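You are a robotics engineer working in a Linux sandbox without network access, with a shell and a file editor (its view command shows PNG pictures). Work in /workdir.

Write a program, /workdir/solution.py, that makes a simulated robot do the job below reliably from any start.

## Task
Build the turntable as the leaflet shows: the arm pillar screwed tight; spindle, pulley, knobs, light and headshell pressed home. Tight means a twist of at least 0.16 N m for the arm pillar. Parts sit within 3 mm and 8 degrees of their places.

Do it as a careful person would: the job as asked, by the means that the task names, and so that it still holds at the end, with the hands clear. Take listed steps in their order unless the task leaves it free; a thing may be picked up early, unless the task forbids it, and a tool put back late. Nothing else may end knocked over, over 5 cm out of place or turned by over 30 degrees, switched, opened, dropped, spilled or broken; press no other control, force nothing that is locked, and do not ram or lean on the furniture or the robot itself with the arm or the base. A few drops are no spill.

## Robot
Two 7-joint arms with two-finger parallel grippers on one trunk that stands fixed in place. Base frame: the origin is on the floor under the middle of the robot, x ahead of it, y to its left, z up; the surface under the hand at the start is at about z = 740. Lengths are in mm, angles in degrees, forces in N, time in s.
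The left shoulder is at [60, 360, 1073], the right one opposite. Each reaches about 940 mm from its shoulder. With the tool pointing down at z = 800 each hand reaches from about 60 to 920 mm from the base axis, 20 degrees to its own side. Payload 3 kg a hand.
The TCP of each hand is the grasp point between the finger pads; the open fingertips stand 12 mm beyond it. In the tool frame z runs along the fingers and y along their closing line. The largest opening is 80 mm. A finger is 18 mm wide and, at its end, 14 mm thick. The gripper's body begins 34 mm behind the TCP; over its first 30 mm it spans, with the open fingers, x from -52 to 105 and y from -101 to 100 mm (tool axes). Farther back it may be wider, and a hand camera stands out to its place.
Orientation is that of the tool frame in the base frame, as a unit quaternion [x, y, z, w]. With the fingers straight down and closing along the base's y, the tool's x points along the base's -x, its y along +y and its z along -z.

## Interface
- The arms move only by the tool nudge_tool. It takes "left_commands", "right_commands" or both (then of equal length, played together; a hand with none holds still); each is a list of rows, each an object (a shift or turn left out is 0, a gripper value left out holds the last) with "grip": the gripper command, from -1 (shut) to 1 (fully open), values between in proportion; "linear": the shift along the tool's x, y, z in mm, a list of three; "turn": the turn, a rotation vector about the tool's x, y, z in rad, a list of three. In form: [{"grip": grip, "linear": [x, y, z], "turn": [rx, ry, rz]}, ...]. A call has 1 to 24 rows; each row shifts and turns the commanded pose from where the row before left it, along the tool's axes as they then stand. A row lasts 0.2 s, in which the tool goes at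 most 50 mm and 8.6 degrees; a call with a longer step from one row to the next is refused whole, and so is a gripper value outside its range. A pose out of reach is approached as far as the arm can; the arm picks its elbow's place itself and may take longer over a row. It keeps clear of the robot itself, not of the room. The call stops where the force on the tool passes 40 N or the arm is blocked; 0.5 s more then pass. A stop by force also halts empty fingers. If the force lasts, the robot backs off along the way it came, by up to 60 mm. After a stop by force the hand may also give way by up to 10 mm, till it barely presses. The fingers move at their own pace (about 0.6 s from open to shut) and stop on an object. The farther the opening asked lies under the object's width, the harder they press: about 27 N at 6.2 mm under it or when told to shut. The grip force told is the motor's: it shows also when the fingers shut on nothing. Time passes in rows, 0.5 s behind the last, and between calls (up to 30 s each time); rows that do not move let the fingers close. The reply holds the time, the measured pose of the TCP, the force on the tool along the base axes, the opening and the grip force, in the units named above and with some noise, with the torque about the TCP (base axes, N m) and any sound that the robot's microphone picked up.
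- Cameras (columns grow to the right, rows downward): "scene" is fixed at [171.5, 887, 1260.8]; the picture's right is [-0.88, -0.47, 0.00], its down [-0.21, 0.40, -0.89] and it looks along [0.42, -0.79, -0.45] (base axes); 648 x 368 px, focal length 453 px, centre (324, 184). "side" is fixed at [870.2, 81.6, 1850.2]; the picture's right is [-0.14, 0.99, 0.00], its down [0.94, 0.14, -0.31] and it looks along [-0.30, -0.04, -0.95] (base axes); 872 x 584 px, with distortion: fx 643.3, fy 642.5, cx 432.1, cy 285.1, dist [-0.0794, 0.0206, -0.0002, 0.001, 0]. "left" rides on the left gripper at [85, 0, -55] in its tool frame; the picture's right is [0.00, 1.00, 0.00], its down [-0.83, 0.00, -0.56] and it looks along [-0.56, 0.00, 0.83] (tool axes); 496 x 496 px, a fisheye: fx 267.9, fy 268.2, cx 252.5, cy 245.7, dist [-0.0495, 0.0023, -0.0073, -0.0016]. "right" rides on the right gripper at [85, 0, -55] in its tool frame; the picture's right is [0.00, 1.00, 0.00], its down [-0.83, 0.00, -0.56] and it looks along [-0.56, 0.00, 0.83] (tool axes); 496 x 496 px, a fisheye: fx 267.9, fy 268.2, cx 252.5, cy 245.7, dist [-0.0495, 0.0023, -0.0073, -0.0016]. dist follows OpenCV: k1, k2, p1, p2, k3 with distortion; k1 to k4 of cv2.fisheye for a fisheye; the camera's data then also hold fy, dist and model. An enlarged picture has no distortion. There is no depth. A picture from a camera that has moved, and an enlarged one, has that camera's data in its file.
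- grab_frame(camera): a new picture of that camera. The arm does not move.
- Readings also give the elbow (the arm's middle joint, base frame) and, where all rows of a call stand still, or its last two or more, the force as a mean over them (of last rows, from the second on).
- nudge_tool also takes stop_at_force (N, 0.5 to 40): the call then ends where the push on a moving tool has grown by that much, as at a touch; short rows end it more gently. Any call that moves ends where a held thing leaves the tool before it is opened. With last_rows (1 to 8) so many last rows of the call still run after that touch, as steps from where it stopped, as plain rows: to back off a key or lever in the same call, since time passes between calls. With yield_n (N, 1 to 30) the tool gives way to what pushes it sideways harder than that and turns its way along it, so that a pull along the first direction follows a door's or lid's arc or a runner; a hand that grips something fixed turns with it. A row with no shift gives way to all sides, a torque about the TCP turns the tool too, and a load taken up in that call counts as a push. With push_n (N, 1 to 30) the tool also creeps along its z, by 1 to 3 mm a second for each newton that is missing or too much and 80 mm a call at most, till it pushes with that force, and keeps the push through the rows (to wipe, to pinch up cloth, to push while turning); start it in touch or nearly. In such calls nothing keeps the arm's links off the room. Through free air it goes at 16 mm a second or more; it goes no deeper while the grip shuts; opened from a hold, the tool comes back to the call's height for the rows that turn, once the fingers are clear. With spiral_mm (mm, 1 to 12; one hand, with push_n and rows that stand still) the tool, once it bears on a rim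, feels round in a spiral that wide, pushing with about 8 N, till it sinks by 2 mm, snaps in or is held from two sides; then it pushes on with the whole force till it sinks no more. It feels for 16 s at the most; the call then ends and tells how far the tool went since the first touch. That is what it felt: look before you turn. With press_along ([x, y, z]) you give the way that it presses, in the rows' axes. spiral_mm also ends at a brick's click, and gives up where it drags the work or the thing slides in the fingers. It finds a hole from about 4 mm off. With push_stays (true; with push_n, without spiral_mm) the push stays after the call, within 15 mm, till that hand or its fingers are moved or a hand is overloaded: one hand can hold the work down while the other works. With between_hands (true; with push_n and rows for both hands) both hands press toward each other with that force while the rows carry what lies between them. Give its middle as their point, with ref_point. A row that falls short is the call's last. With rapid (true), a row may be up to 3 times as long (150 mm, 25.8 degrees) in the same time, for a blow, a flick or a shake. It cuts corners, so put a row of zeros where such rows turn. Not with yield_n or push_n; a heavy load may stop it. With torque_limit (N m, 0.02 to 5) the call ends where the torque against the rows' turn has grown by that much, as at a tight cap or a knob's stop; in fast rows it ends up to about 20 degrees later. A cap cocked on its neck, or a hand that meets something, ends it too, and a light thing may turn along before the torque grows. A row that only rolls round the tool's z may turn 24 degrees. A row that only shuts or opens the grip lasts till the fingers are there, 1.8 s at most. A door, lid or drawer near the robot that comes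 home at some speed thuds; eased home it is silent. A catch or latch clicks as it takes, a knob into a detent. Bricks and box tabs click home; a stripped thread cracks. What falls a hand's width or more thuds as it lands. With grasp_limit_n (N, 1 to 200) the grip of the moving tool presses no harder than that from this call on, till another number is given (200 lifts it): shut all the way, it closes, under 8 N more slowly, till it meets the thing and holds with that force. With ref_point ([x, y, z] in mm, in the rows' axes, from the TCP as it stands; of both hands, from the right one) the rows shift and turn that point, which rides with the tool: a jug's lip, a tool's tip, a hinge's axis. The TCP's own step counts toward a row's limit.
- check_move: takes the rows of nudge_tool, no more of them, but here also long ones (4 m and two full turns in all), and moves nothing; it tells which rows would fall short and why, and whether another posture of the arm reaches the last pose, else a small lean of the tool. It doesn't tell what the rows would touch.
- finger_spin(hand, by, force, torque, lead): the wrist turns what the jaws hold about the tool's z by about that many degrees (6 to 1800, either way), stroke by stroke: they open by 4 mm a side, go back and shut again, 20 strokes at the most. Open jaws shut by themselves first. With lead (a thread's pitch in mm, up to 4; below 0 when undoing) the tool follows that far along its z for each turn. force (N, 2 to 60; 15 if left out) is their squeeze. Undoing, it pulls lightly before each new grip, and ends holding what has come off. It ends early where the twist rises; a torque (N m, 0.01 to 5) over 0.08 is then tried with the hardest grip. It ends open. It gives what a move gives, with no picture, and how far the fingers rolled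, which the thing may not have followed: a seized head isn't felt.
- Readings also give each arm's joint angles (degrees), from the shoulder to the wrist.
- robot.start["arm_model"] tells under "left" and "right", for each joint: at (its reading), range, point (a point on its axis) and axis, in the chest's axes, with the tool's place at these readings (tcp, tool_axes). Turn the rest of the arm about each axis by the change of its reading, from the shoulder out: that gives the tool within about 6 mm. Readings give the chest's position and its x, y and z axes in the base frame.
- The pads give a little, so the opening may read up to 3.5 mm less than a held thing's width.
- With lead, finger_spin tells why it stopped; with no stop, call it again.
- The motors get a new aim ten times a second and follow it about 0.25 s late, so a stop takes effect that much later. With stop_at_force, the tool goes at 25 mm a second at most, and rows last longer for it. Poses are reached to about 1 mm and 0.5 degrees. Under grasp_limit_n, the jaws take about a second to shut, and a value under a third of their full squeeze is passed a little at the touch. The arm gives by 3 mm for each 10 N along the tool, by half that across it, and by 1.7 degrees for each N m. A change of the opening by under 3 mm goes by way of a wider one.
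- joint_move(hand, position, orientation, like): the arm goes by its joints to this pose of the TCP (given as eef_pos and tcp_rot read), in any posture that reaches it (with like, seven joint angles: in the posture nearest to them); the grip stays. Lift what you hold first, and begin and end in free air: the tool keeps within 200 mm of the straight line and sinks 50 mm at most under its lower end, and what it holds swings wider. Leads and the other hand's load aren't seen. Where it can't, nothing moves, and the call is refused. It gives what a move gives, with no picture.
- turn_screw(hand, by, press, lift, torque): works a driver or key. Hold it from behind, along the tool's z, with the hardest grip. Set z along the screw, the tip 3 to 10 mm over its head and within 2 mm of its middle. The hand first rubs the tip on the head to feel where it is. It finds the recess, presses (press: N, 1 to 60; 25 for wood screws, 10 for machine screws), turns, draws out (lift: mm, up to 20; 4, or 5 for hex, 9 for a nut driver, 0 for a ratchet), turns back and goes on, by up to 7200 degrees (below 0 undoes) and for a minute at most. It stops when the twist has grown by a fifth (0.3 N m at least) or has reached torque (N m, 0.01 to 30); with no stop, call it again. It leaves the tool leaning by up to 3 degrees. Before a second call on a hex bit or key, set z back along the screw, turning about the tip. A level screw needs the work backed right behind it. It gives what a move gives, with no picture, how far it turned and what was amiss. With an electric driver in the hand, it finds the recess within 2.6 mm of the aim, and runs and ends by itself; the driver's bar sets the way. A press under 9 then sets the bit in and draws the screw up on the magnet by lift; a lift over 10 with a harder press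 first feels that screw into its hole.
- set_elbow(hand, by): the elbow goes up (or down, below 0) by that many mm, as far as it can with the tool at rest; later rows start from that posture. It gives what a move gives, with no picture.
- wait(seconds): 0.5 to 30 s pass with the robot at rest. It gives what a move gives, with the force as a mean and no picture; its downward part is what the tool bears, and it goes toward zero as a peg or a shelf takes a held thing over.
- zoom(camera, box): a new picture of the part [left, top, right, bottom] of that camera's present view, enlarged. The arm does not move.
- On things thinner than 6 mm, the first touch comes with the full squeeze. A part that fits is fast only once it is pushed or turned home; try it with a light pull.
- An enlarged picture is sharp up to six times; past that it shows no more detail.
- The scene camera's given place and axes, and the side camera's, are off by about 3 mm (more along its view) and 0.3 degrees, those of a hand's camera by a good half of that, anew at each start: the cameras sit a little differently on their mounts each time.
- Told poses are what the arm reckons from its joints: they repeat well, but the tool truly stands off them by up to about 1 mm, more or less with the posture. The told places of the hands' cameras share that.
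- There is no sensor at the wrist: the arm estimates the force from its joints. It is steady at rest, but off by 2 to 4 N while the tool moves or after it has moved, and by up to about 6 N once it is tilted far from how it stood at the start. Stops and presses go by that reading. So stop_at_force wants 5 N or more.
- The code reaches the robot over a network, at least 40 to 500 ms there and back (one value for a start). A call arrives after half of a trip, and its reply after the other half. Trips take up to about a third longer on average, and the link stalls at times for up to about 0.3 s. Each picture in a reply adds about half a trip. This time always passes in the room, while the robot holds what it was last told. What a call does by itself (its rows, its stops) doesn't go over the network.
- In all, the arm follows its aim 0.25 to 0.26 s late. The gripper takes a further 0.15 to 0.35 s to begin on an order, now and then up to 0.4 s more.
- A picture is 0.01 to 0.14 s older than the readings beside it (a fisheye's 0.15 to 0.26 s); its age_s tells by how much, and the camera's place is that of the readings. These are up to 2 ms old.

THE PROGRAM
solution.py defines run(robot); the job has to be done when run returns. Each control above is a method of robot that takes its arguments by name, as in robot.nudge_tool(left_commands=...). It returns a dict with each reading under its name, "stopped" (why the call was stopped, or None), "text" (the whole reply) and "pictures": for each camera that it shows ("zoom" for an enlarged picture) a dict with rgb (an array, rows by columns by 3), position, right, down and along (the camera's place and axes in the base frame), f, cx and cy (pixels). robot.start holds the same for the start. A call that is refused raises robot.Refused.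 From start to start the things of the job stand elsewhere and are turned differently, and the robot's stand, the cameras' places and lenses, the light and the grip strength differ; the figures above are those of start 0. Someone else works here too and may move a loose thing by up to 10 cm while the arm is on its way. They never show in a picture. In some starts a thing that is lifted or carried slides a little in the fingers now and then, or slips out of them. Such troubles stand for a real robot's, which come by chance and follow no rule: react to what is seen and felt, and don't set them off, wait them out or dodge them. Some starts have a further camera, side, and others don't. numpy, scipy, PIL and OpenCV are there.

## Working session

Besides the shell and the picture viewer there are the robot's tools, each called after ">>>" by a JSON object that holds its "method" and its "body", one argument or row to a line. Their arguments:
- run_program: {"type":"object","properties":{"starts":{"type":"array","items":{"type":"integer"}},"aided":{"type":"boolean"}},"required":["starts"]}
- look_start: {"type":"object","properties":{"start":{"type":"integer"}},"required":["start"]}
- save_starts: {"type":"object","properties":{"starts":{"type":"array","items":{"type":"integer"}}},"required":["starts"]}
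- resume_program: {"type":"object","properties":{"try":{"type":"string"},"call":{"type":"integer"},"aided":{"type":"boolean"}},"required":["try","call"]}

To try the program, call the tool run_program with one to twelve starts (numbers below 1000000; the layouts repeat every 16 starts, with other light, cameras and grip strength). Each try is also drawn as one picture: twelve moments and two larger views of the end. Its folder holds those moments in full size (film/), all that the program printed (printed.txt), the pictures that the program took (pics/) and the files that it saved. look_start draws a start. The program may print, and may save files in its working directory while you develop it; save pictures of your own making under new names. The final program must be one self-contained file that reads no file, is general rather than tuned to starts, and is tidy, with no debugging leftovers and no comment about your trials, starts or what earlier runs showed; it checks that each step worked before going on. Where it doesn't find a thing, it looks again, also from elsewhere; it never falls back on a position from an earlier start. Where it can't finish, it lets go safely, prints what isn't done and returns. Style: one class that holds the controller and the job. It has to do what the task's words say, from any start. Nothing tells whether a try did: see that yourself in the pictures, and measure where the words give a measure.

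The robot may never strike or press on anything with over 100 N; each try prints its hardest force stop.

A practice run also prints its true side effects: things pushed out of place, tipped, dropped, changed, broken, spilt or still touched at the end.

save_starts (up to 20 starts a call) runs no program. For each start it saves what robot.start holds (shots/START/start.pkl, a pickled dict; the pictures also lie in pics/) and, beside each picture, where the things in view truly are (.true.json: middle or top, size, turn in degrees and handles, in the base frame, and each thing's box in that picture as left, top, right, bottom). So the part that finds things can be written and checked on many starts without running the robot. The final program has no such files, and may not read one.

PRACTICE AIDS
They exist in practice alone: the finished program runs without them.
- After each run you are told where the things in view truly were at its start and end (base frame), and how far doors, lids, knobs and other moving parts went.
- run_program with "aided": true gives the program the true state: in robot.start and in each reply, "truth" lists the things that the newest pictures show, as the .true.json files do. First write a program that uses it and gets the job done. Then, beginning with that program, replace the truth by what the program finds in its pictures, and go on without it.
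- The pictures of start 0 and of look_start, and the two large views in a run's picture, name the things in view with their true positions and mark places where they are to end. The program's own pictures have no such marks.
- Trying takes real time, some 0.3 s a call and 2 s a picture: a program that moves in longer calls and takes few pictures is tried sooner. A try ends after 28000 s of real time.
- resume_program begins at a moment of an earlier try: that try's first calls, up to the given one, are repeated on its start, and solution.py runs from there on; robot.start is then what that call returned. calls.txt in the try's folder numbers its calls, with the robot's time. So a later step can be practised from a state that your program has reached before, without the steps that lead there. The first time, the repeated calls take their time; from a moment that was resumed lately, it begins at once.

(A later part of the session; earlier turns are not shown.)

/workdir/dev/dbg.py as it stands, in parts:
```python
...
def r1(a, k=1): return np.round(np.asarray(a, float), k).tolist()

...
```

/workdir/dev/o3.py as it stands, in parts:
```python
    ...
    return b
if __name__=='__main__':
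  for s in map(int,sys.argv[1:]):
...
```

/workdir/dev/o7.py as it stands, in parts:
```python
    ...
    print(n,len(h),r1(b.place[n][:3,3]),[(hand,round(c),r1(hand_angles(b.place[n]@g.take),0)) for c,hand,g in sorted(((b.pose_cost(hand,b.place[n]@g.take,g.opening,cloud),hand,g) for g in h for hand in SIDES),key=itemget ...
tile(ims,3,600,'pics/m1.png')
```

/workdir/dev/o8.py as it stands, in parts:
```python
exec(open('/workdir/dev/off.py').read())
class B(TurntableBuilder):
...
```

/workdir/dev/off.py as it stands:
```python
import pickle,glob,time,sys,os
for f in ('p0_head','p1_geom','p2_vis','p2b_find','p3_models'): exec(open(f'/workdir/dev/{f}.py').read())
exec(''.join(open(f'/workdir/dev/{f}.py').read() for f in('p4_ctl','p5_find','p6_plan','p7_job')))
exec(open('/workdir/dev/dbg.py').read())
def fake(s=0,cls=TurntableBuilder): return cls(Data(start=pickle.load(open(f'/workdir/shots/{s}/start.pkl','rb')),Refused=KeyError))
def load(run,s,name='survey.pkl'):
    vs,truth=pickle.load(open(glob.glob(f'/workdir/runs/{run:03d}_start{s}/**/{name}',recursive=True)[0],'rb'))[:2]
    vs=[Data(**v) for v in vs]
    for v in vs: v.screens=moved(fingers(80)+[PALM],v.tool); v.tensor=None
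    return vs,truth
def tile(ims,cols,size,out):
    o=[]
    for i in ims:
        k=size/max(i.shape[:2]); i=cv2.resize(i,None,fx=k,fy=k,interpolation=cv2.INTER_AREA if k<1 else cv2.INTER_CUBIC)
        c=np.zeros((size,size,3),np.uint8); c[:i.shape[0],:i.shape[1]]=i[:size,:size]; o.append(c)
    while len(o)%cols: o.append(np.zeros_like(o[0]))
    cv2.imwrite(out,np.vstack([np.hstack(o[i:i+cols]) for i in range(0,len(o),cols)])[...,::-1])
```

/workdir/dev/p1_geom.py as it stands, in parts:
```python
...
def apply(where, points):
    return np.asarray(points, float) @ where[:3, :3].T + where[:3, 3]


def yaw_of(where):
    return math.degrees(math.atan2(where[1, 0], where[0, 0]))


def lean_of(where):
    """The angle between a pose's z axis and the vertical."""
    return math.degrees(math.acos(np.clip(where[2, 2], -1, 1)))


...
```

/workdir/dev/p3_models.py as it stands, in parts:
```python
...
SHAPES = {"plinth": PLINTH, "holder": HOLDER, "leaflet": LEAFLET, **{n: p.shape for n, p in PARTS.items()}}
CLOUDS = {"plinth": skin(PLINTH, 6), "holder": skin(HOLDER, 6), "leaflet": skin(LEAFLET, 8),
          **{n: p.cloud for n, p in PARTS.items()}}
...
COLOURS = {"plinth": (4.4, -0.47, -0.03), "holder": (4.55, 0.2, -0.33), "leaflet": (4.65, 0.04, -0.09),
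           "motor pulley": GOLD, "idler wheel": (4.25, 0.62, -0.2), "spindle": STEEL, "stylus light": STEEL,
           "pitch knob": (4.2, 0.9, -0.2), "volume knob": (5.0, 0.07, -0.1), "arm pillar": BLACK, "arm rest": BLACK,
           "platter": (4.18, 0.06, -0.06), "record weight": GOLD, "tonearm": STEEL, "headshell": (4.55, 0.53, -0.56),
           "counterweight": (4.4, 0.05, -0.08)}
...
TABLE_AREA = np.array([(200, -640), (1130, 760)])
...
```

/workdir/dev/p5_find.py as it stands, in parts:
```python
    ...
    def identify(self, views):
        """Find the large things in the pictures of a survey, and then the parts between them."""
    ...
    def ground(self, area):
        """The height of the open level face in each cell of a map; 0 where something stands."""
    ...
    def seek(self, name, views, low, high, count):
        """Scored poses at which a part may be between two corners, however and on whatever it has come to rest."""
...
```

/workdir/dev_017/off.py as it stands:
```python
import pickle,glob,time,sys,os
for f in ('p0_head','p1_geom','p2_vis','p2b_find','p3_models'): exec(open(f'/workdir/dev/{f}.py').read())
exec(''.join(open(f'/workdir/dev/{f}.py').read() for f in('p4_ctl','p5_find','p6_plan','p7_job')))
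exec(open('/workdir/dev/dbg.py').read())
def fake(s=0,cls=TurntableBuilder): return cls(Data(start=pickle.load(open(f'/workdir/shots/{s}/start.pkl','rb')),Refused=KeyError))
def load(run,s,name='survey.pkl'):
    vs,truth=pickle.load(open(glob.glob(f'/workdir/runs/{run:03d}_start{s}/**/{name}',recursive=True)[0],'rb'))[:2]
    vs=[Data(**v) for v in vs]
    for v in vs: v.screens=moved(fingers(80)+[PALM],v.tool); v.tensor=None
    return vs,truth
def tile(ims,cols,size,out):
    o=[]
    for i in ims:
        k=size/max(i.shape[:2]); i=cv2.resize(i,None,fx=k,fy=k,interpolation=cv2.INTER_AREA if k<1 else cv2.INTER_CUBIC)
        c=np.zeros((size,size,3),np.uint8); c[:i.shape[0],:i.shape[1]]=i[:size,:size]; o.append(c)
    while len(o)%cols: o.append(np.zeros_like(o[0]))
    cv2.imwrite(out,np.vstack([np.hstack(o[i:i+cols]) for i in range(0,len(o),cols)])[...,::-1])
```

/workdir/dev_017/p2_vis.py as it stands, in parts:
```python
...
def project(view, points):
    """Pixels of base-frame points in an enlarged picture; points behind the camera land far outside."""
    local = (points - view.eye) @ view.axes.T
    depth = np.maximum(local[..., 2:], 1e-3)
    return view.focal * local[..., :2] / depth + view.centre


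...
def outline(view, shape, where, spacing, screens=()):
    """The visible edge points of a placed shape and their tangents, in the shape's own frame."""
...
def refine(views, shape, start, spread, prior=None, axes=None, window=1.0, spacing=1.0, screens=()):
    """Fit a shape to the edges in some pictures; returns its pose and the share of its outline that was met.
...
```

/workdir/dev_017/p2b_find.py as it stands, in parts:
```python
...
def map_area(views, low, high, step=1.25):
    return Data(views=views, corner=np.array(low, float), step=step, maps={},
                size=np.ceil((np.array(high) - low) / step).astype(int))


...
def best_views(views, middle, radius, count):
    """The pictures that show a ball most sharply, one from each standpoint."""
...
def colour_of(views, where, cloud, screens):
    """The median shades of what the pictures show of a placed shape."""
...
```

```bash
cd /workdir && grep -E "DROP|SEEK|INSPECT|SETBACK|plan |lean |GIVE|SURVEY" runs/018_start3/log.txt | sed 's/np.float64//g; s/\.0\b//g; s/'"'"'//g' | cut -c1-230
```

```text
#49 SURVEY 66s [[813, 821], [813, 51]] doubtful [arm rest] missing [] off []
#49   1s lean 0 -> 0 width 16 open 40
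#49   plan left cost 2.9 final True [-6, 0, 0] [-42, 0, -0] [0, 0, 13.5] [765, 38, 741] [631, 151, 784]
#65 DROP motor pulley [765, 37, 817]
#67 SETBACK the motor pulley has slipped from the left hand
#80   SEEK motor pulley 21s [((0.72), [764, 38, 748], 0), ((0.58), [764, 38, 747], 180), ((0.47), [764, 37, 748], 90), ((0.07), [615, -170, 769], 0)] {centre: [764, 37, 748], tilt: 0}
#88   SEEK motor pulley 1s [((0.74), [765, 37, 748], 0), ((0.53), [765, 37, 748], 180), ((0.27), [765, 37, 748], 90), ((0.01), [792, 55, 747], 0)] {centre: [764, 37, 748], tilt: 0}
#88   INSPECT motor pulley [764, 38, 748] -> 0.74 ([764.7, 36.8, 748.1], 0) {centre: [764, 37, 748], tilt: 0, yaw: 16}
#88   1s lean 0 -> 0 width 16 open 40
#88   plan left cost 3 final True [-6, -0, 0] [-42, 0, -0] [0, 0, 13.5] [765, 37, 741] [631, 151, 784]
#129   0s lean 0 -> 0 width 39 open 63
#129   plan left cost 0.8 final True [-14, 0, 0] [-42, -0, 0] [0, 0, 13.5] [734, 431, 741] [656, 135, 784]
#173   0s lean 0 -> 0 width 8 open 32
#173   plan right cost 2.4 final True [10, 5, 0] [62, 5, 0] [0, 0, 43.7] [842, -364, 739] [605, 108, 768]
#190 DROP spindle [738, -154, 824]
#192 SETBACK the spindle has slipped from the right hand
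#204   SEEK spindle 31s [((0.57), [737, -154, 776], 0), ((0.23), [631, 248, 751], 90), ((0.23), [699, -1, 794], 90), ((0.2), [699, 15, 794], 90)] {centre: [736, -155, 776], tilt: 0}
#209   SEEK spindle 1s [((0.78), [736, -153, 776], 0), ((0.13), [754, -141, 751], 90), ((0.07), [678, -151, 751], 90), ((0.05), [759, -155, 776], 0)] {centre: [736, -155, 776], tilt: 0}
#209   INSPECT spindle [737, -154, 776] -> 0.78 ([736.4, -153.5, 776.2], 0) {centre: [736, -155, 776], tilt: 0, yaw: 156}
#209   0s lean 0 -> 0 width 8 open 32
#209   plan right cost 0.8 final True [34, -0, 0] [62, 0, 0] [0, 0, 43] [736, -153, 740] [605, 108, 768]
#255   0s lean 0 -> 0 width 14 open 38
#255   plan right cost 0.8 final True [42, 0, -0] [62, -0, 0] [0, 0, 34] [508, -246, 740] [505, 53, 773]
#271 DROP stylus light [508, -246, 814]
#273 SETBACK the stylus light has slipped from the right hand
#285   SEEK stylus light 21s [((0.53), [507, -245, 766], 0), ((0.23), [647, 109, 810], 0), ((0.19), [802, -111, 766], 0), ((0.18), [616, -127, 767], 90)] {centre: [507, -247, 765], tilt: 0}
#290   SEEK stylus light 1s [((0.63), [507, -246, 766], 0), ((0.11), [520, -234, 747], 90), ((0.07), [487, -224, 747], 90), ((0.06), [526, -250, 765], 0)] {centre: [507, -247, 765], tilt: 0}
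#290   INSPECT stylus light [507, -245, 766] -> 0.63 ([506.9, -245.5, 766], 0) {centre: [507, -247, 765], tilt: 0, yaw: 0}
#290   0s lean 0 -> 0 width 14 open 38
#290   plan right cost 0.8 final True [42, 0, 0] [62, -0, 0] [0, 0, 34] [507, -246, 740] [505, 53, 773]
#332   1s lean 0 -> 0 width 19 open 43
#332   plan left cost 2.8 final True [-6, 0, 0] [-82, 0, -0] [0, 0, 14.5] [793, 302, 740] [513, 11, 784]
#350 DROP pitch knob [554, 53, 858]
#352 SETBACK the pitch knob has slipped from the left hand
#365   SEEK pitch knob 21s [((0.49), [553, 55, 793], 180), ((0.46), [554, 56, 794], 0), ((0.2), [555, 56, 793], 90), ((0), [725, -462, 749], 90)] {centre: [553, 54, 793], tilt: 0}
#370   SEEK pitch knob 1s [((0.69), [553, 55, 793], 0), ((0.56), [553, 55, 793], 180), ((0.21), [552, 55, 793], 90), ((0), [535, 47, 793], 90)] {centre: [553, 54, 793], tilt: 0}
#370   INSPECT pitch knob [553, 55, 793] -> 0.69 ([553, 55.1, 793.4], 0) {centre: [553, 54, 793], tilt: 0, yaw: -39}
#370   2s lean 0 -> 0 width 19 open 43
#370   plan right cost 2.7 final True [10, -0, 0] [94, -0, 0] [0, 0, 14.5] [553, 55, 784] [513, 11, 784]
#413   0s lean 0 -> 0 width 19 open 43
#413   plan left cost 0.8 final True [-14, -0, 0] [-42, -0, -0] [0, 0, 14.5] [784, 423, 740] [520, 193, 784]
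#432 DROP volume knob [769, 410, 836]
#434 SETBACK the volume knob has slipped from the left hand
#440   SEEK volume knob 16s [((0.71), [769, 409, 749], 0), ((0.57), [769, 409, 748], 180), ((0.51), [769, 409, 749], 90), ((0.34), [695, 579, 749], 90)] {centre: [769, 409, 749], tilt: 0}
#445   SEEK volume knob 1s [((0.57), [770, 409, 750], 0), ((0.42), [769, 409, 749], 180), ((0.19), [770, 409, 749], 90), ((0.02), [775, 423, 749], 90)] {centre: [769, 409, 749], tilt: 0}
#445   INSPECT volume knob [769, 409, 749] -> 0.57 ([769.7, 409, 749.6], 0) {centre: [769, 409, 749], tilt: 0, yaw: 42}
#445   0s lean 0 -> 0 width 19 open 43
#445   plan left cost 0.8 final True [-14, -0, -0] [-42, -0, -0] [0, 0, 14.5] [770, 409, 741] [520, 193, 784]
#487   0s lean 0 -> 0 width 30 open 54
#487   plan right cost 0.8 final True [18, 0, -0] [46, 0, 0] [0, 0, 20] [644, -382, 739] [650, -34, 784]
#504 DROP arm pillar [647, -169, 836]
#506 SETBACK the arm pillar has slipped from the right hand
#515   SEEK arm pillar 23s [((0.35), [714, -56, 751], 107), ((0.17), [716, -45, 766], 0), ((0.15), [717, -40, 752], 107), ((0.08), [720, -33, 766], 0)] {centre: [713, -57, 751], tilt: 107}
#520   SEEK arm pillar 1s [((0.28), [714, -56, 751], 107), ((0.14), [698, -49, 751], 107), ((0.11), [724, -37, 751], 107), ((0.06), [715, -44, 766], 0)] {centre: [713, -57, 751], tilt: 107}
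#520   INSPECT arm pillar [714, -56, 751] -> 0.28 ([714.5, -56.4, 751], 107) {centre: [713, -57, 751], tilt: 107, yaw: 151}
#528   SEEK arm pillar 1s [((0.24), [716, -56, 751], 107), ((0.15), [698, -49, 751], 107), ((0.09), [721, -37, 751], 107), ((0.06), [714, -41, 766], 0)] {centre: [713, -57, 751], tilt: 107}
#528   INSPECT arm pillar [716, -45, 766] -> 0.24 ([716, -56.2, 750.9], 107) {centre: [713, -57, 751], tilt: 107, yaw: 151}
#528 SETBACK the arm pillar is not to be seen
#571 SURVEY 38s [[813, 50], [814, 822]] doubtful [arm pillar, arm rest, headshell, tonearm] missing [arm pillar] off [(tonearm, [415.6, -155, -13.5])]
#571   SEEK arm pillar 32s [((0.54), [712, -57, 751], 107), ((0.2), [717, -42, 766], 0), ((0.12), [639, 319, 790], 0), ((0.12), [615, 323, 790], 0)] {centre: [713, -57, 751], tilt: 107}
#576   SEEK arm pillar 2s [((0.27), [714, -56, 751], 107), ((0.13), [700, -48, 751], 107), ((0.07), [724, -37, 751], 107), ((0.07), [715, -43, 766], 0)] {centre: [713, -57, 751], tilt: 107}
#576   INSPECT arm pillar [712, -57, 751] -> 0.27 ([714.1, -56.4, 751.1], 107) {centre: [713, -57, 751], tilt: 107, yaw: 151}
#585   SEEK arm pillar 1s [((0.28), [714, -56, 751], 107), ((0.12), [697, -49, 751], 107), ((0.1), [720, -38, 751], 107), ((0.04), [713, -41, 766], 0)] {centre: [713, -57, 751], tilt: 107}
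#585   INSPECT arm pillar [717, -42, 766] -> 0.28 ([713.9, -56.1, 751.2], 107) {centre: [713, -57, 751], tilt: 107, yaw: 151}
#592   SEEK arm pillar 1s [((0.04), [615, 268, 776], 107), ((0.02), [623, 340, 791], 0), ((0.01), [652, 291, 776], 107)] {centre: [713, -57, 751], tilt: 107}
#592   INSPECT arm pillar [639, 319, 790] -> 0.04 ([614.9, 267.6, 775.9], 107) {centre: [713, -57, 751], tilt: 107, yaw: 151}
#592 SETBACK the arm pillar is not to be seen
#634 SURVEY 52s [[814, 821], [813, 50]] doubtful [arm pillar, arm rest, headshell, tonearm] missing [arm pillar] off [(tonearm, [203.9, 326.2, -13])]
#634   SEEK arm pillar 42s [((0.28), [206, -270, 751], 107), ((0.2), [716, -57, 752], 107), ((0.17), [530, 335, 790], 0), ((0.17), [554, 340, 790], 0)] {centre: [713, -57, 751], tilt: 107}
#643   SEEK arm pillar 1s [((0.26), [714, -56, 751], 107), ((0.14), [700, -49, 751], 107), ((0.1), [724, -36, 751], 107), ((0.06), [715, -44, 766], 0)] {centre: [713, -57, 751], tilt: 107}
#643   INSPECT arm pillar [716, -57, 752] -> 0.26 ([714.3, -56.3, 751.2], 107) {centre: [713, -57, 751], tilt: 107, yaw: 151}
#658   SEEK arm pillar 1s [((0.3), [715, -56, 751], 107), ((0.14), [699, -48, 751], 107), ((0.09), [715, -41, 766], 0), ((0.08), [721, -38, 751], 107)] {centre: [713, -57, 751], tilt: 107}
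#658   INSPECT arm pillar [721, -40, 751] -> 0.30 ([715, -56.4, 751], 107) {centre: [713, -57, 751], tilt: 107, yaw: 151}
#667   SEEK arm pillar 1s [((0.05), [558, 365, 790], 0), ((0.05), [543, 317, 775], 107), ((0.05), [553, 347, 790], 0), ((0.02), [522, 298, 775], 107)] {centre: [713, -57, 751], tilt: 107}
#667   INSPECT arm pillar [530, 335, 790] -> 0.05 ([557.8, 364.8, 789.9], 0) {centre: [713, -57, 751], tilt: 107, yaw: 151}
#673   SEEK arm pillar 1s [((0.07), [565, 317, 790], 0), ((0.07), [560, 367, 790], 0), ((0.02), [523, 296, 775], 107)] {centre: [713, -57, 751], tilt: 107}
#673   INSPECT arm pillar [554, 340, 790] -> 0.07 ([564.8, 317, 790], 0) {centre: [713, -57, 751], tilt: 107, yaw: 151}
#673   17s lean 107 -> 107 width 37 open 51
#673   plan right cost 16.7 final False [-10, -11, 0] [-90, -11, 0] [-9.9, 6.2, 14.2] [720, -32, 759] [805, -320, 759]
#716   SEEK arm pillar 1s [((0.58), [779, -316, 751], 107), ((0.09), [793, -318, 766], 0), ((0.08), [807, -303, 751], 107), ((0.06), [794, -321, 751], 107)] {centre: [779, -318, 751], tilt: 108}
#716   INSPECT arm pillar [780, -320, 751] -> 0.58 ([778.5, -316.2, 751.2], 107) {centre: [779, -318, 751], tilt: 108, yaw: 65}
#716   2s lean 107 -> 27 width 30 open 44
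#716   plan right cost 8.9 final False [-1, 30, -0] [119, -50, -0] [-10.6, 0, 11.8] [803, -316, 759] [774, -310, 747]
#761   SEEK arm pillar 1s [((0.81), [773, -303, 766], 0), ((0.13), [788, -295, 751], 107), ((0.1), [769, -289, 751], 107), ((0), [744, -291, 766], 0)] {centre: [772, -304, 766], tilt: 0}
#761   INSPECT arm pillar [780, -320, 770] -> 0.81 ([772.9, -302.9, 766.1], 0) {centre: [772, -304, 766], tilt: 0, yaw: -101}
#761   0s lean 0 -> 0 width 30 open 54
#761   plan right cost 0.8 final True [26, 0, 0] [46, -0, 0] [0, 0, 20] [773, -303, 740] [650, -33, 784]
#811   SEEK arm rest 4s [((0.29), [565, -132, 781], 0), ((0.09), [542, -165, 767], 93), ((0.09), [543, -165, 767], 93), ((0.08), [568, -169, 767], 93)] {centre: [565, -132, 781], tilt: 0}
#811   INSPECT arm rest [565, -131, 782] -> 0.29 ([564.8, -131.7, 781.1], 0) {centre: [565, -132, 781], tilt: 0, yaw: -85}
#811   SEEK arm rest 128s [((0.42), [565, -131, 782], 0), ((0.32), [564, -130, 793], 0), ((0.21), [174, -303, 749], 90), ((0.2), [174, -320, 749], 90)] {centre: [565, -132, 781], tilt: 0}
#827   SEEK arm rest 6s [((0.13), [663, 352, 773], 90), ((0.09), [664, 342, 773], 90), ((0.08), [662, 330, 773], 90), ((0.07), [661, 329, 773], 90)] {centre: [565, -132, 781], tilt: 0}
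#827   INSPECT arm rest [656, 314, 773] -> 0.13 ([663, 352.5, 772.8], 90) {centre: [565, -132, 781], tilt: 0, yaw: -85}
#834   SEEK arm rest 5s [((0.14), [599, 417, 773], 90), ((0.12), [599, 417, 773], 90), ((0.07), [614, 413, 773], 90), ((0.06), [654, 383, 773], 90)] {centre: [565, -132, 781], tilt: 0}
#834   INSPECT arm rest [626, 404, 773] -> 0.14 ([599.2, 417, 772.8], 90) {centre: [565, -132, 781], tilt: 0, yaw: -85}
#834 SETBACK the arm rest is not to be seen
#874 SURVEY 49s [[813, 822], [812, 51]] doubtful [arm rest, tonearm] missing [] off [(tonearm, [401.2, -146, -12.3])]
#881   SEEK arm rest 3s [((0.33), [565, -132, 781], 0), ((0.07), [545, -170, 769], 90), ((0.07), [556, -167, 767], 93), ((0.06), [544, -168, 767], 93)] {centre: [565, -132, 781], tilt: 0}
#881   INSPECT arm rest [566, -131, 781] -> 0.33 ([564.6, -132, 781], 0) {centre: [565, -132, 781], tilt: 0, yaw: -85}
#881   SEEK arm rest 120s [((0.43), [566, -131, 781], 0), ((0.36), [566, -130, 793], 0), ((0.18), [514, 336, 774], 90), ((0.18), [660, 346, 773], 90)] {centre: [565, -132, 781], tilt: 0}
#886   SEEK arm rest 6s [((0.12), [516, 376, 773], 90), ((0.1), [515, 351, 773], 90), ((0.08), [512, 363, 771], 93), ((0.06), [511, 351, 771], 93)] {centre: [565, -132, 781], tilt: 0}
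#886   INSPECT arm rest [514, 336, 774] -> 0.12 ([516, 375.6, 773.2], 90) {centre: [565, -132, 781], tilt: 0, yaw: -85}
#891   SEEK arm rest 3s [((0.04), [654, 350, 797], 0), ((0.03), [663, 335, 771], 93), ((0.03), [662, 341, 773], 90), ((0.03), [662, 348, 773], 90)] {centre: [565, -132, 781], tilt: 0}
#891   INSPECT arm rest [660, 346, 773] -> 0.04 ([654, 349.5, 797], 0) {centre: [565, -132, 781], tilt: 0, yaw: -85}
#896   SEEK arm rest 3s [((0.06), [613, 411, 771], 93), ((0.05), [622, 413, 773], 90), ((0.05), [621, 413, 773], 90), ((0.05), [612, 411, 771], 93)] {centre: [565, -132, 781], tilt: 0}
#896   INSPECT arm rest [606, 374, 797] -> 0.06 ([613.1, 411.2, 771.1], 93) {centre: [565, -132, 781], tilt: 0, yaw: -85}
#896   0s lean 0 -> 0 width 8 open 41
#896   plan right cost 1.3 final True [7, 0, 0] [-2, -0, -0] [0, 0, 41] [565, -132, 748] [574, -30, 773]
#913 DROP arm rest [566, -130, 819]
#915 SETBACK the arm rest has slipped from the right hand
#929   SEEK arm rest 110s [((0.3), [517, 315, 773], 90), ((0.28), [516, 320, 773], 90), ((0.27), [521, 302, 773], 90), ((0.26), [651, 298, 773], 90)] {centre: [561, -101, 761], tilt: 58}
#936   SEEK arm rest 6s [((0.16), [563, -99, 749], 90), ((0.13), [566, -124, 769], 90), ((0.12), [563, -113, 767], 93), ((0.11), [564, -109, 769], 90)] {centre: [561, -101, 761], tilt: 58}
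#936   INSPECT arm rest [563, -112, 767] -> 0.16 ([562.8, -99.1, 749.1], 90) {centre: [561, -101, 761], tilt: 58, yaw: -85}
#944   SEEK arm rest 3s [((0.13), [566, -123, 769], 90), ((0.12), [565, -123, 769], 90), ((0.11), [563, -111, 767], 93), ((0.1), [563, -112, 767], 93)] {centre: [561, -101, 761], tilt: 58}
#944   INSPECT arm rest [562, -114, 793] -> 0.13 ([566.4, -122.7, 769.4], 90) {centre: [561, -101, 761], tilt: 58, yaw: -85}
#952   SEEK arm rest 5s [((0.06), [531, 289, 771], 93), ((0.06), [553, 274, 773], 90), ((0.06), [549, 340, 797], 0), ((0.05), [512, 332, 771], 93)] {centre: [561, -101, 761], tilt: 58}
#952   INSPECT arm rest [517, 315, 773] -> 0.06 ([530.6, 288.9, 771.2], 93) {centre: [561, -101, 761], tilt: 58, yaw: -85}
#957   SEEK arm rest 6s [((0.07), [661, 328, 773], 90), ((0.06), [601, 272, 771], 93), ((0.05), [660, 327, 773], 90), ((0.04), [617, 276, 797], 0)] {centre: [561, -101, 761], tilt: 58}
#957   INSPECT arm rest [651, 298, 773] -> 0.07 ([660.7, 327.7, 773.4], 90) {centre: [561, -101, 761], tilt: 58, yaw: -85}
#962   SEEK arm rest 6s [((0.08), [591, 269, 771], 93), ((0.07), [592, 269, 773], 90), ((0.07), [591, 269, 773], 90), ((0.06), [592, 269, 771], 93)] {centre: [561, -101, 761], tilt: 58}
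#962   INSPECT arm rest [641, 285, 773] -> 0.08 ([591.3, 269.2, 771.1], 93) {centre: [561, -101, 761], tilt: 58, yaw: -85}
#962 SETBACK the arm rest is not to be seen
#1002 SURVEY 46s [[813, 50], [813, 821]] doubtful [arm rest, headshell, tonearm] missing [arm rest] off [(tonearm, [397.9, -104.8, -12])]
#1002   SEEK arm rest 114s [((0.23), [564, -123, 770], 90), ((0.21), [623, 273, 773], 90), ((0.21), [629, 402, 773], 90), ((0.2), [655, 311, 773], 90)] {centre: [561, -101, 761], tilt: 58}
#1009   SEEK arm rest 3s [((0.12), [565, -121, 769], 90), ((0.06), [546, -164, 767], 93), ((0.06), [535, -164, 770], 90), ((0.06), [547, -165, 770], 90)] {centre: [561, -101, 761], tilt: 58}
#1009   INSPECT arm rest [564, -123, 770] -> 0.12 ([564.9, -121.4, 769.5], 90) {centre: [561, -101, 761], tilt: 58, yaw: -85}
#1014   SEEK arm rest 6s [((0.09), [573, 269, 773], 90), ((0.09), [573, 269, 773], 90), ((0.07), [571, 287, 797], 0), ((0.07), [587, 267, 771], 93)] {centre: [561, -101, 761], tilt: 58}
#1014   INSPECT arm rest [623, 273, 773] -> 0.09 ([573.3, 269, 773.3], 90) {centre: [561, -101, 761], tilt: 58, yaw: -85}
#1019   SEEK arm rest 6s [((0.07), [663, 338, 771], 93), ((0.07), [662, 338, 773], 90), ((0.06), [663, 338, 773], 90), ((0.06), [632, 281, 773], 90)] {centre: [561, -101, 761], tilt: 58}
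#1019   INSPECT arm rest [655, 311, 773] -> 0.07 ([662.6, 338.5, 770.8], 93) {centre: [561, -101, 761], tilt: 58, yaw: -85}
#1024   SEEK arm rest 3s [((0.05), [616, 361, 797], 0), ((0.04), [661, 364, 771], 93), ((0.04), [662, 348, 773], 90), ((0.04), [654, 351, 797], 0)] {centre: [561, -101, 761], tilt: 58}
#1024   INSPECT arm rest [660, 350, 774] -> 0.05 ([616.1, 360.9, 796.7], 0) {centre: [561, -101, 761], tilt: 58, yaw: -85}
#1029   SEEK arm rest 5s [((0.13), [590, 418, 773], 90), ((0.13), [591, 418, 773], 90), ((0.06), [619, 410, 771], 93), ((0.06), [654, 381, 773], 90)] {centre: [561, -101, 761], tilt: 58}
#1029   INSPECT arm rest [629, 402, 773] -> 0.13 ([590.4, 418.3, 773.2], 90) {centre: [561, -101, 761], tilt: 58, yaw: -85}
#1029 SETBACK the arm rest is not to be seen
#1069 SURVEY 44s [[813, 822], [813, 51]] doubtful [arm rest, tonearm] missing [arm rest, tonearm] off []
#1069   SEEK arm rest 112s [((0.24), [563, -115, 793], 0), ((0.23), [565, -113, 770], 90), ((0.18), [563, -112, 767], 93), ((0.17), [564, -124, 769], 90)] {centre: [561, -101, 761], tilt: 58}
#1076   SEEK arm rest 4s [((0.14), [564, -113, 767], 93), ((0.14), [567, -122, 769], 90), ((0.12), [567, -122, 769], 90), ((0.11), [563, -112, 767], 93)] {centre: [561, -101, 761], tilt: 58}
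#1076   INSPECT arm rest [563, -115, 793] -> 0.14 ([563.7, -112.5, 767], 93) {centre: [561, -101, 761], tilt: 58, yaw: -85}
#1084   SEEK arm rest 7s [((0.16), [563, -99, 749], 90), ((0.15), [564, -99, 749], 90), ((0.12), [563, -112, 767], 93), ((0.12), [566, -124, 769], 90)] {centre: [561, -101, 761], tilt: 58}
#1084   INSPECT arm rest [565, -113, 770] -> 0.16 ([563.2, -99, 749.1], 90) {centre: [561, -101, 761], tilt: 58, yaw: -85}
#1092   SEEK arm rest 3s [((0.07), [662, 332, 773], 90), ((0.06), [663, 341, 773], 90), ((0.05), [663, 343, 773], 90), ((0.05), [661, 358, 771], 93)] {centre: [561, -101, 761], tilt: 58}
#1092   INSPECT arm rest [660, 344, 773] -> 0.07 ([661.7, 332.4, 773.3], 90) {centre: [561, -101, 761], tilt: 58, yaw: -85}
#1097   SEEK arm rest 3s [((0.11), [557, 413, 771], 93), ((0.09), [599, 415, 773], 90), ((0.09), [556, 411, 773], 90), ((0.09), [544, 404, 773], 90)] {centre: [561, -101, 761], tilt: 58}
#1097   INSPECT arm rest [583, 382, 797] -> 0.11 ([557.4, 412.6, 770.9], 93) {centre: [561, -101, 761], tilt: 58, yaw: -85}
#1097 SETBACK the arm rest is not to be seen
#1097 GIVE UP arm rest
#1097   0s lean 0 -> 0 width 37 open 61
#1097   plan left cost 1 final True [-22, -0, 0] [-42, 0, 0] [0, 0, 37.5] [587, 341, 740] [604, 109, 787]
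#1149   0s lean 0 -> 0 width 31 open 55
#1149   plan right cost 0.8 final True [34, -0, 0] [62, -0, 0] [0, 0, 19.5] [411, -288, 739] [604, 108, 827]
#1165 DROP record weight [412, -288, 845]
#1167 SETBACK the record weight has slipped from the right hand
#1181   SEEK record weight 42s [((0.59), [411, -288, 750], 0), ((0.39), [407, -280, 750], 180), ((0.22), [406, -291, 750], 180), ((0.04), [653, -156, 779], 117)] {centre: [411, -289, 751], tilt: 0}
#1190   SEEK record weight 1s [((0.71), [411, -290, 752], 0), ((0.16), [413, -287, 758], 117), ((0.16), [420, -286, 751], 180), ((0.01), [450, -271, 758], 117)] {centre: [411, -289, 751], tilt: 0}
#1190   INSPECT record weight [411, -288, 750] -> 0.71 ([410.7, -289.7, 751.6], 0) {centre: [411, -289, 751], tilt: 0, yaw: -88}
#1190   0s lean 0 -> 0 width 31 open 55
#1190   plan right cost 0.8 final True [34, 0, 0] [62, -0, 0] [0, 0, 19.5] [411, -290, 741] [604, 108, 827]
#1233   SEEK tonearm 271s [((0.4), [581, -178, 771], 4), ((0.36), [580, -178, 772], 1), ((0.34), [582, -178, 772], 177), ((0.33), [582, -177, 770], 90)] {centre: [581, -179, 771], tilt: 95}
#1240   SEEK tonearm 11s [((0.41), [581, -178, 772], 4), ((0.29), [580, -179, 774], 0), ((0.24), [581, -177, 772], 177), ((0.23), [640, -187, 773], 0)] {centre: [581, -179, 771], tilt: 95}
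#1240   INSPECT tonearm [581, -178, 771] -> 0.41 ([581.2, -177.7, 771.8], 4) {centre: [581, -179, 771], tilt: 95, yaw: -101}
#1247   SEEK tonearm 11s [((0.33), [581, -178, 772], 4), ((0.22), [580, -180, 773], 0), ((0.19), [584, -178, 772], 90), ((0.18), [640, -187, 773], 0)] {centre: [581, -179, 771], tilt: 95}
#1247   INSPECT tonearm [601, -172, 772] -> 0.33 ([581.2, -178.1, 771.5], 4) {centre: [581, -179, 771], tilt: 95, yaw: -101}
#1256   SEEK tonearm 22s [((0.61), [581, -179, 772], 4), ((0.47), [580, -176, 774], 0), ((0.42), [582, -181, 772], 177), ((0.18), [673, -103, 753], 0)] {centre: [581, -179, 771], tilt: 95}
#1256   INSPECT tonearm [642, -95, 772] -> 0.61 ([580.8, -179, 771.8], 4) {centre: [581, -179, 771], tilt: 95, yaw: -101}
#1256   0s lean 4 -> 0 width 24 open 48
#1256   plan right cost 1.4 final True [-12, 4, 0] [-2, -0, -0] [0, 0, 15] [611, -186, 761] [649, -32, 818]
#1301   0s lean 0 -> 0 width 18 open 42
#1301   plan right cost 1.2 final True [20, 0, 0] [-2, -0, 0] [0, -5, 15.5] [555, -289, 740] [530, -28, 817]
#1317 DROP headshell [528, -101, 856]
#1319 SETBACK the headshell has slipped from the right hand
#1330   SEEK headshell 152s [((0.07), [658, -147, 769], 85), ((0.07), [653, -122, 771], 166), ((0.06), [657, -136, 769], 85), ((0.06), [555, -186, 769], 85)] {centre: [527, -92, 750], tilt: 94}
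#1330 SETBACK the headshell is not to be seen
#1453 SURVEY 33s [[814, 822], [813, 50]] doubtful [arm rest, headshell] missing [arm rest, headshell] off []
#1453   SEEK headshell 160s [((0.05), [657, -129, 769], 85), ((0.05), [653, -120, 771], 166), ((0.05), [657, -144, 768], 85), ((0.05), [635, -181, 769], 85)] {centre: [527, -92, 750], tilt: 94}
#1453 SETBACK the headshell is not to be seen
#1453 GIVE UP headshell
#1453   0s lean 0 -> 0 width 22 open 46
#1453   plan right cost 1.1 final True [6, 0, -0] [-2, -0, 0] [0, 0, 14] [617, -288, 740] [677, -34, 821]
#1471 DROP counterweight [681, -108, 863]
#1473 SETBACK the counterweight has slipped from the right hand
#1487   SEEK counterweight 40s [((0.35), [680, -107, 751], 0), ((0.34), [680, -107, 751], 90), ((0.34), [680, -107, 751], 180), ((0.33), [680, -107, 751], 90)] {centre: [680, -108, 751], tilt: 90}
#1493   SEEK counterweight 2s [((0.38), [681, -107, 751], 0), ((0.38), [680, -107, 751], 180), ((0.37), [681, -107, 751], 90), ((0.35), [680, -107, 751], 90)] {centre: [680, -108, 751], tilt: 90}
#1493   INSPECT counterweight [680, -107, 751] -> 0.38 ([680.5, -106.6, 750.8], 0) {centre: [680, -108, 751], tilt: 90, yaw: -90}
#1500   SEEK counterweight 1s [((0.07), [549, -118, 772], 90), ((0.07), [568, -117, 772], 90), ((0.05), [531, -120, 772], 90), ((0.05), [563, -118, 769], 90)] {centre: [680, -108, 751], tilt: 90}
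#1500   INSPECT counterweight [551, -118, 772] -> 0.07 ([549.2, -118.2, 771.5], 90) {centre: [680, -108, 751], tilt: 90, yaw: -90}
#1509   SEEK counterweight 2s [((0.18), [524, -91, 751], 0), ((0.18), [524, -91, 751], 90), ((0.18), [524, -91, 751], 90), ((0.16), [524, -91, 751], 180)] {centre: [680, -108, 751], tilt: 90}
#1509   INSPECT counterweight [524, -91, 751] -> 0.18 ([523.6, -90.7, 751.2], 0) {centre: [680, -108, 751], tilt: 90, yaw: -90}
#1519   SEEK counterweight 2s [((0.15), [524, -92, 748], 90), ((0.15), [524, -93, 751], 0), ((0.15), [524, -92, 748], 90), ((0.14), [524, -93, 751], 90)] {centre: [680, -108, 751], tilt: 90}
#1519   INSPECT counterweight [545, -94, 751] -> 0.15 ([524.1, -92.3, 748], 90) {centre: [680, -108, 751], tilt: 90, yaw: -90}
#1528   SEEK counterweight 1s [((0.11), [653, 88, 822], 0), ((0.1), [653, 88, 822], 90), ((0.1), [653, 88, 822], 180), ((0.09), [653, 86, 823], 90)] {centre: [680, -108, 751], tilt: 90}
#1528   INSPECT counterweight [657, 104, 822] -> 0.11 ([653.3, 87.8, 822.5], 0) {centre: [680, -108, 751], tilt: 90, yaw: -90}
#1528 SETBACK there is no way to take the counterweight to its seat
#1553   SEEK counterweight 2s [((0.56), [680, -107, 751], 0), ((0.53), [680, -107, 751], 180), ((0.53), [680, -107, 751], 90), ((0.25), [681, -108, 751], 90)] {centre: [680, -108, 751], tilt: 90}
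#1553   INSPECT counterweight [681, -107, 751] -> 0.56 ([680.2, -106.9, 751.1], 0) {centre: [680, -108, 751], tilt: 90, yaw: -90}
#1553 SETBACK there is no way to take the counterweight to its seat
#1576   SEEK counterweight 2s [((0.41), [681, -107, 751], 0), ((0.4), [681, -107, 751], 90), ((0.4), [681, -107, 751], 180), ((0.28), [681, -108, 751], 90)] {centre: [680, -108, 751], tilt: 90}
#1576   INSPECT counterweight [680, -107, 751] -> 0.41 ([680.6, -107, 751.2], 0) {centre: [680, -108, 751], tilt: 90, yaw: -90}
#1576   SEEK counterweight 41s [((0.32), [680, -107, 751], 0), ((0.3), [680, -107, 751], 90), ((0.29), [680, -107, 751], 180), ((0.29), [680, -107, 751], 90)] {centre: [680, -108, 751], tilt: 90}
#1589   SEEK counterweight 2s [((0.05), [531, -107, 772], 180), ((0.05), [568, -107, 770], 90), ((0.04), [568, -107, 770], 90), ((0.04), [553, -129, 772], 90)] {centre: [680, -108, 751], tilt: 90}
#1589   INSPECT counterweight [550, -117, 771] -> 0.05 ([531.1, -107.4, 771.7], 180) {centre: [680, -108, 751], tilt: 90, yaw: -90}
#1598   SEEK counterweight 1s [((0.09), [540, 101, 823], 90), ((0.08), [537, 114, 820], 90), ((0.08), [537, 114, 820], 90), ((0.06), [558, 102, 822], 0)] {centre: [680, -108, 751], tilt: 90}
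#1598   INSPECT counterweight [549, 99, 822] -> 0.09 ([539.9, 100.7, 822.7], 90) {centre: [680, -108, 751], tilt: 90, yaw: -90}
#1608   SEEK counterweight 2s [((0.15), [518, -94, 749], 90), ((0.15), [518, -94, 749], 90), ((0.11), [518, -74, 751], 90), ((0.11), [524, -91, 751], 90)] {centre: [680, -108, 751], tilt: 90}
#1608   INSPECT counterweight [523, -90, 750] -> 0.15 ([518.1, -93.9, 749], 90) {centre: [680, -108, 751], tilt: 90, yaw: -90}
#1608 SETBACK there is no way to take the counterweight to its seat
#1633   SEEK counterweight 2s [((0.56), [680, -106, 751], 0), ((0.54), [680, -106, 751], 180), ((0.54), [680, -106, 751], 90), ((0.44), [680, -107, 751], 90)] {centre: [680, -108, 751], tilt: 90}
#1633   INSPECT counterweight [681, -107, 751] -> 0.56 ([680.1, -106.1, 751.1], 0) {centre: [680, -108, 751], tilt: 90, yaw: -90}
#1633 SETBACK there is no way to take the counterweight to its seat
#1633 GIVE UP counterweight
```

```bash
cd /workdir && cat > dev/o9.py <<'EOF'
exec(open('/workdir/dev/off.py').read())
def loadseek(run,s,n):
    vs,name,low,high,raw,st=pickle.load(open(f'/workdir/runs/{run:03d}_start{s}/seek{n}.pkl','rb'))
    b=fake(0); vars(b).update(st); b.place.pop(name,None)
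    if isinstance(vs,int): vs,_=load(run,s,f'survey{vs}.pkl')
    else:
        vs=[Data(**v) for v in vs]
        for v in vs: v.tensor=None
    return b,vs,name,low,high,raw
def overlay(v,shape,w,txt='',screens=()):
    im=(255*(v.rgb/255.)**.6).astype(np.uint8)
    if w is not None:
        p,_=outline(v,shape,w,1.2,screens)
        for u in project(v,apply(w,p)): cv2.circle(im,(int(u[0]*8),int(u[1]*8)),7,(0,255,0),-1,cv2.LINE_AA,3)
    cv2.putText(im,txt,(4,22),0,.8,(255,255,0),2); return im
if __name__=='__main__':
    ims=[]
    for a in sys.argv[1:]:
        b,vs,name,low,high,raw=loadseek(*map(int,a.split(':')))
        sc,w=b.seek(name,vs,low,high,3)[0]
        print(a,name,round(sc,2),round(lean_of(w)),r1(colour_of(vs,w,CLOUDS[name],[]),2),COLOURS[name],refine(vs,SHAPES[name],w,(1,1,1,1,1,1),window=1.5,spacing=1.5)[1])
        ims+=[overlay(vs[0],SHAPES[name],w,f'{a} {sc:.2f}'),overlay(vs[1],SHAPES[name],None)]
    tile(ims,4,450,'pics/m1.png')
EOF
python3 dev/o9.py 18:0:800 18:0:865 18:3:520 18:0:429 18:0:556 18:3:936
```

```text
18:0:800 arm rest 0.46 0 [3.72, 0.13, -0.13] (3.7, 0.06, -0.08) 0.45175257403675423
18:0:865 arm rest 0.37 0 [3.44, 0.07, -0.1] (3.7, 0.06, -0.08) 0.4724212390869435
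18:3:520 arm pillar 0.28 107 [3.86, 0.05, -0.03] (3.7, 0.06, -0.08) 0.30449810028989543
18:0:429 volume knob 0.45 180 [4.71, 0.13, -0.16] (5.0, 0.07, -0.1) 0.6244064238512165
18:0:556 volume knob 0.56 180 [4.87, 0.06, -0.08] (5.0, 0.07, -0.1) 0.7231297661964923
18:3:936 arm rest 0.16 90 [3.85, 0.05, -0.05] (3.7, 0.06, -0.08) 0.13499229033820098
```

View /workdir/pics/m1.png

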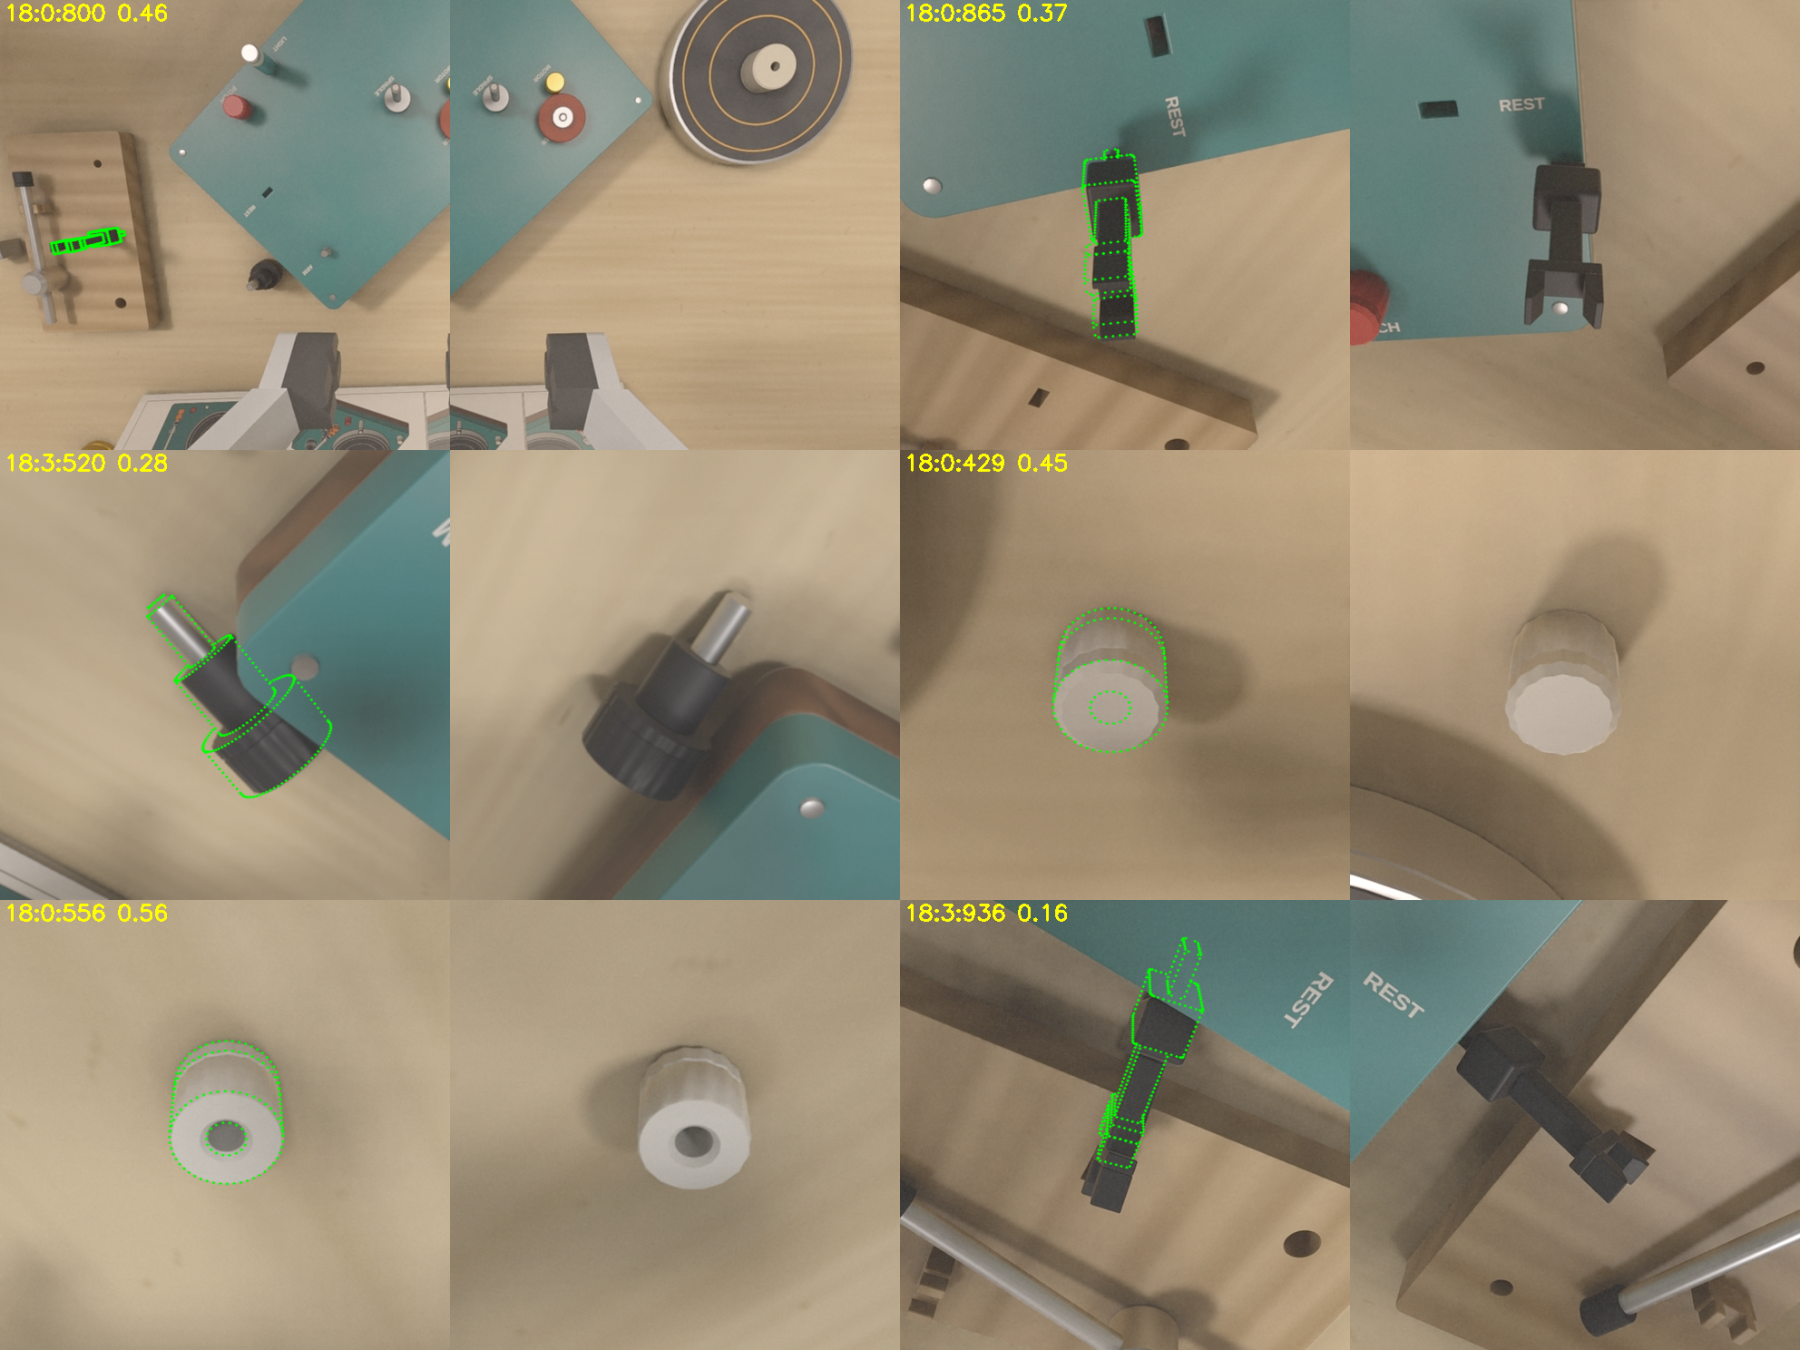

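```bash
cd /workdir && ls runs/018_start3/survey*.pkl | tr '\n' ' '; cat > /tmp/t.py <<'EOF'
__name__='x'; exec(open('/workdir/dev/o9.py').read())
b,vs,name,low,high,raw=loadseek(18,3,1330)
print(raw, b.place.keys())
mid=np.array(raw['centre'],float); ims=[]
for v in best_views(vs,mid,15,4):
    u=project(v,mid).astype(int); im=overlay(v,None,None); ims.append(im[max(u[1]-90,0):u[1]+90,max(u[0]-90,0):u[0]+90])
ar=map_area(vs,*TABLE_AREA,2.5); g=b.ground(ar); i,j=((mid[:2]-ar.corner)/2.5).astype(int); print(g[i-6:i+7:2,j-6:j+7:2])
tile(ims,4,450,'pics/m1.png')
class B(TurntableBuilder):
    def judge(s,views,name,shape,guess):
        r=super().judge(views,name,shape,guess)
        if name=='plinth': print(round(r[0],2),r1(r[1][:3,3]),round(yaw_of(r[1])), r1(colour_of(views,r[1],CLOUDS[name],[]),2))
        return r
import glob
for f in sorted(glob.glob('runs/018_start3/survey*.pkl'),key=lambda f:int(f.split('survey')[1][:-4]))[-9:]:
    d=pickle.load(open(f,'rb'))
    if len(d[0])==26 and 'tonearm' in d[2] and 'x' not in dir(): 
        print(f); c=fake(0,B); c.fitted=list(d[2]); vs,_=load(18,3,f.split('/')[-1]); x=1
        try: c.identify(vs)
        except Missing: print('missing'); break
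EOF
python3 /tmp/t.py
```

```text
runs/018_start3/survey1.pkl runs/018_start3/survey10.pkl runs/018_start3/survey11.pkl runs/018_start3/survey12.pkl runs/018_start3/survey13.pkl runs/018_start3/survey14.pkl runs/018_start3/survey15.pkl runs/018_start3/survey16.pkl runs/018_start3/survey17.pkl runs/018_start3/survey18.pkl runs/018_start3/survey19.pkl runs/018_start3/survey2.pkl runs/018_start3/survey20.pkl runs/018_start3/survey21.pkl runs/018_start3/survey22.pkl runs/018_start3/survey3.pkl runs/018_start3/survey4.pkl runs/018_start3/survey5.pkl runs/018_start3/survey6.pkl runs/018_start3/survey7.pkl runs/018_start3/survey8.pkl runs/018_start3/survey9.pkl {'name': 'headshell', 'centre': [527.0, -92.0, 750.0], 'size': [18.0, 21.0, 47.0], 'yaw': 93.0, 'tilt': 94, 'foot_top_z': [738.0, 762.0]} dict_keys(['plinth', 'holder', 'motor pulley', 'idler wheel', 'spindle', 'stylus light', 'pitch knob', 'volume knob', 'arm pillar', 'counterweight', 'platter', 'record weight', 'tonearm'])
[[760.35887427 740.         740.         740.         740.
  740.         740.        ]
 [760.35887427 740.         740.         740.         740.
  740.         740.        ]
 [760.35887427 740.         740.         740.         740.
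  740.         740.        ]
 [760.35887427 740.         740.         740.         740.
  740.         740.        ]
 [760.35887427 740.         740.         740.         740.
  740.         740.        ]
 [760.35887427 740.         740.         740.         740.
  740.         740.        ]
 [760.35887427 740.         740.         740.         740.
  740.         740.        ]]
runs/018_start3/survey16.pkl
0.05 [594.7, 68.7, 784.7] 88 [4.23, -0.13, -0.03]
0.14 [594.7, 68.9, 784.5] -92 [4.23, -0.12, -0.03]
0.01 [596.6, 122.8, 784.1] 88 [4.28, 0.03, -0.03]
0.01 [596.6, 122.2, 784.0] -92 [4.27, 0.03, -0.03]
0.01 [599.1, 165.8, 784.2] 87 [4.29, 0.05, -0.04]
0.0 [599.4, 165.3, 784.3] -93 [4.31, 0.05, -0.04]
missing
```

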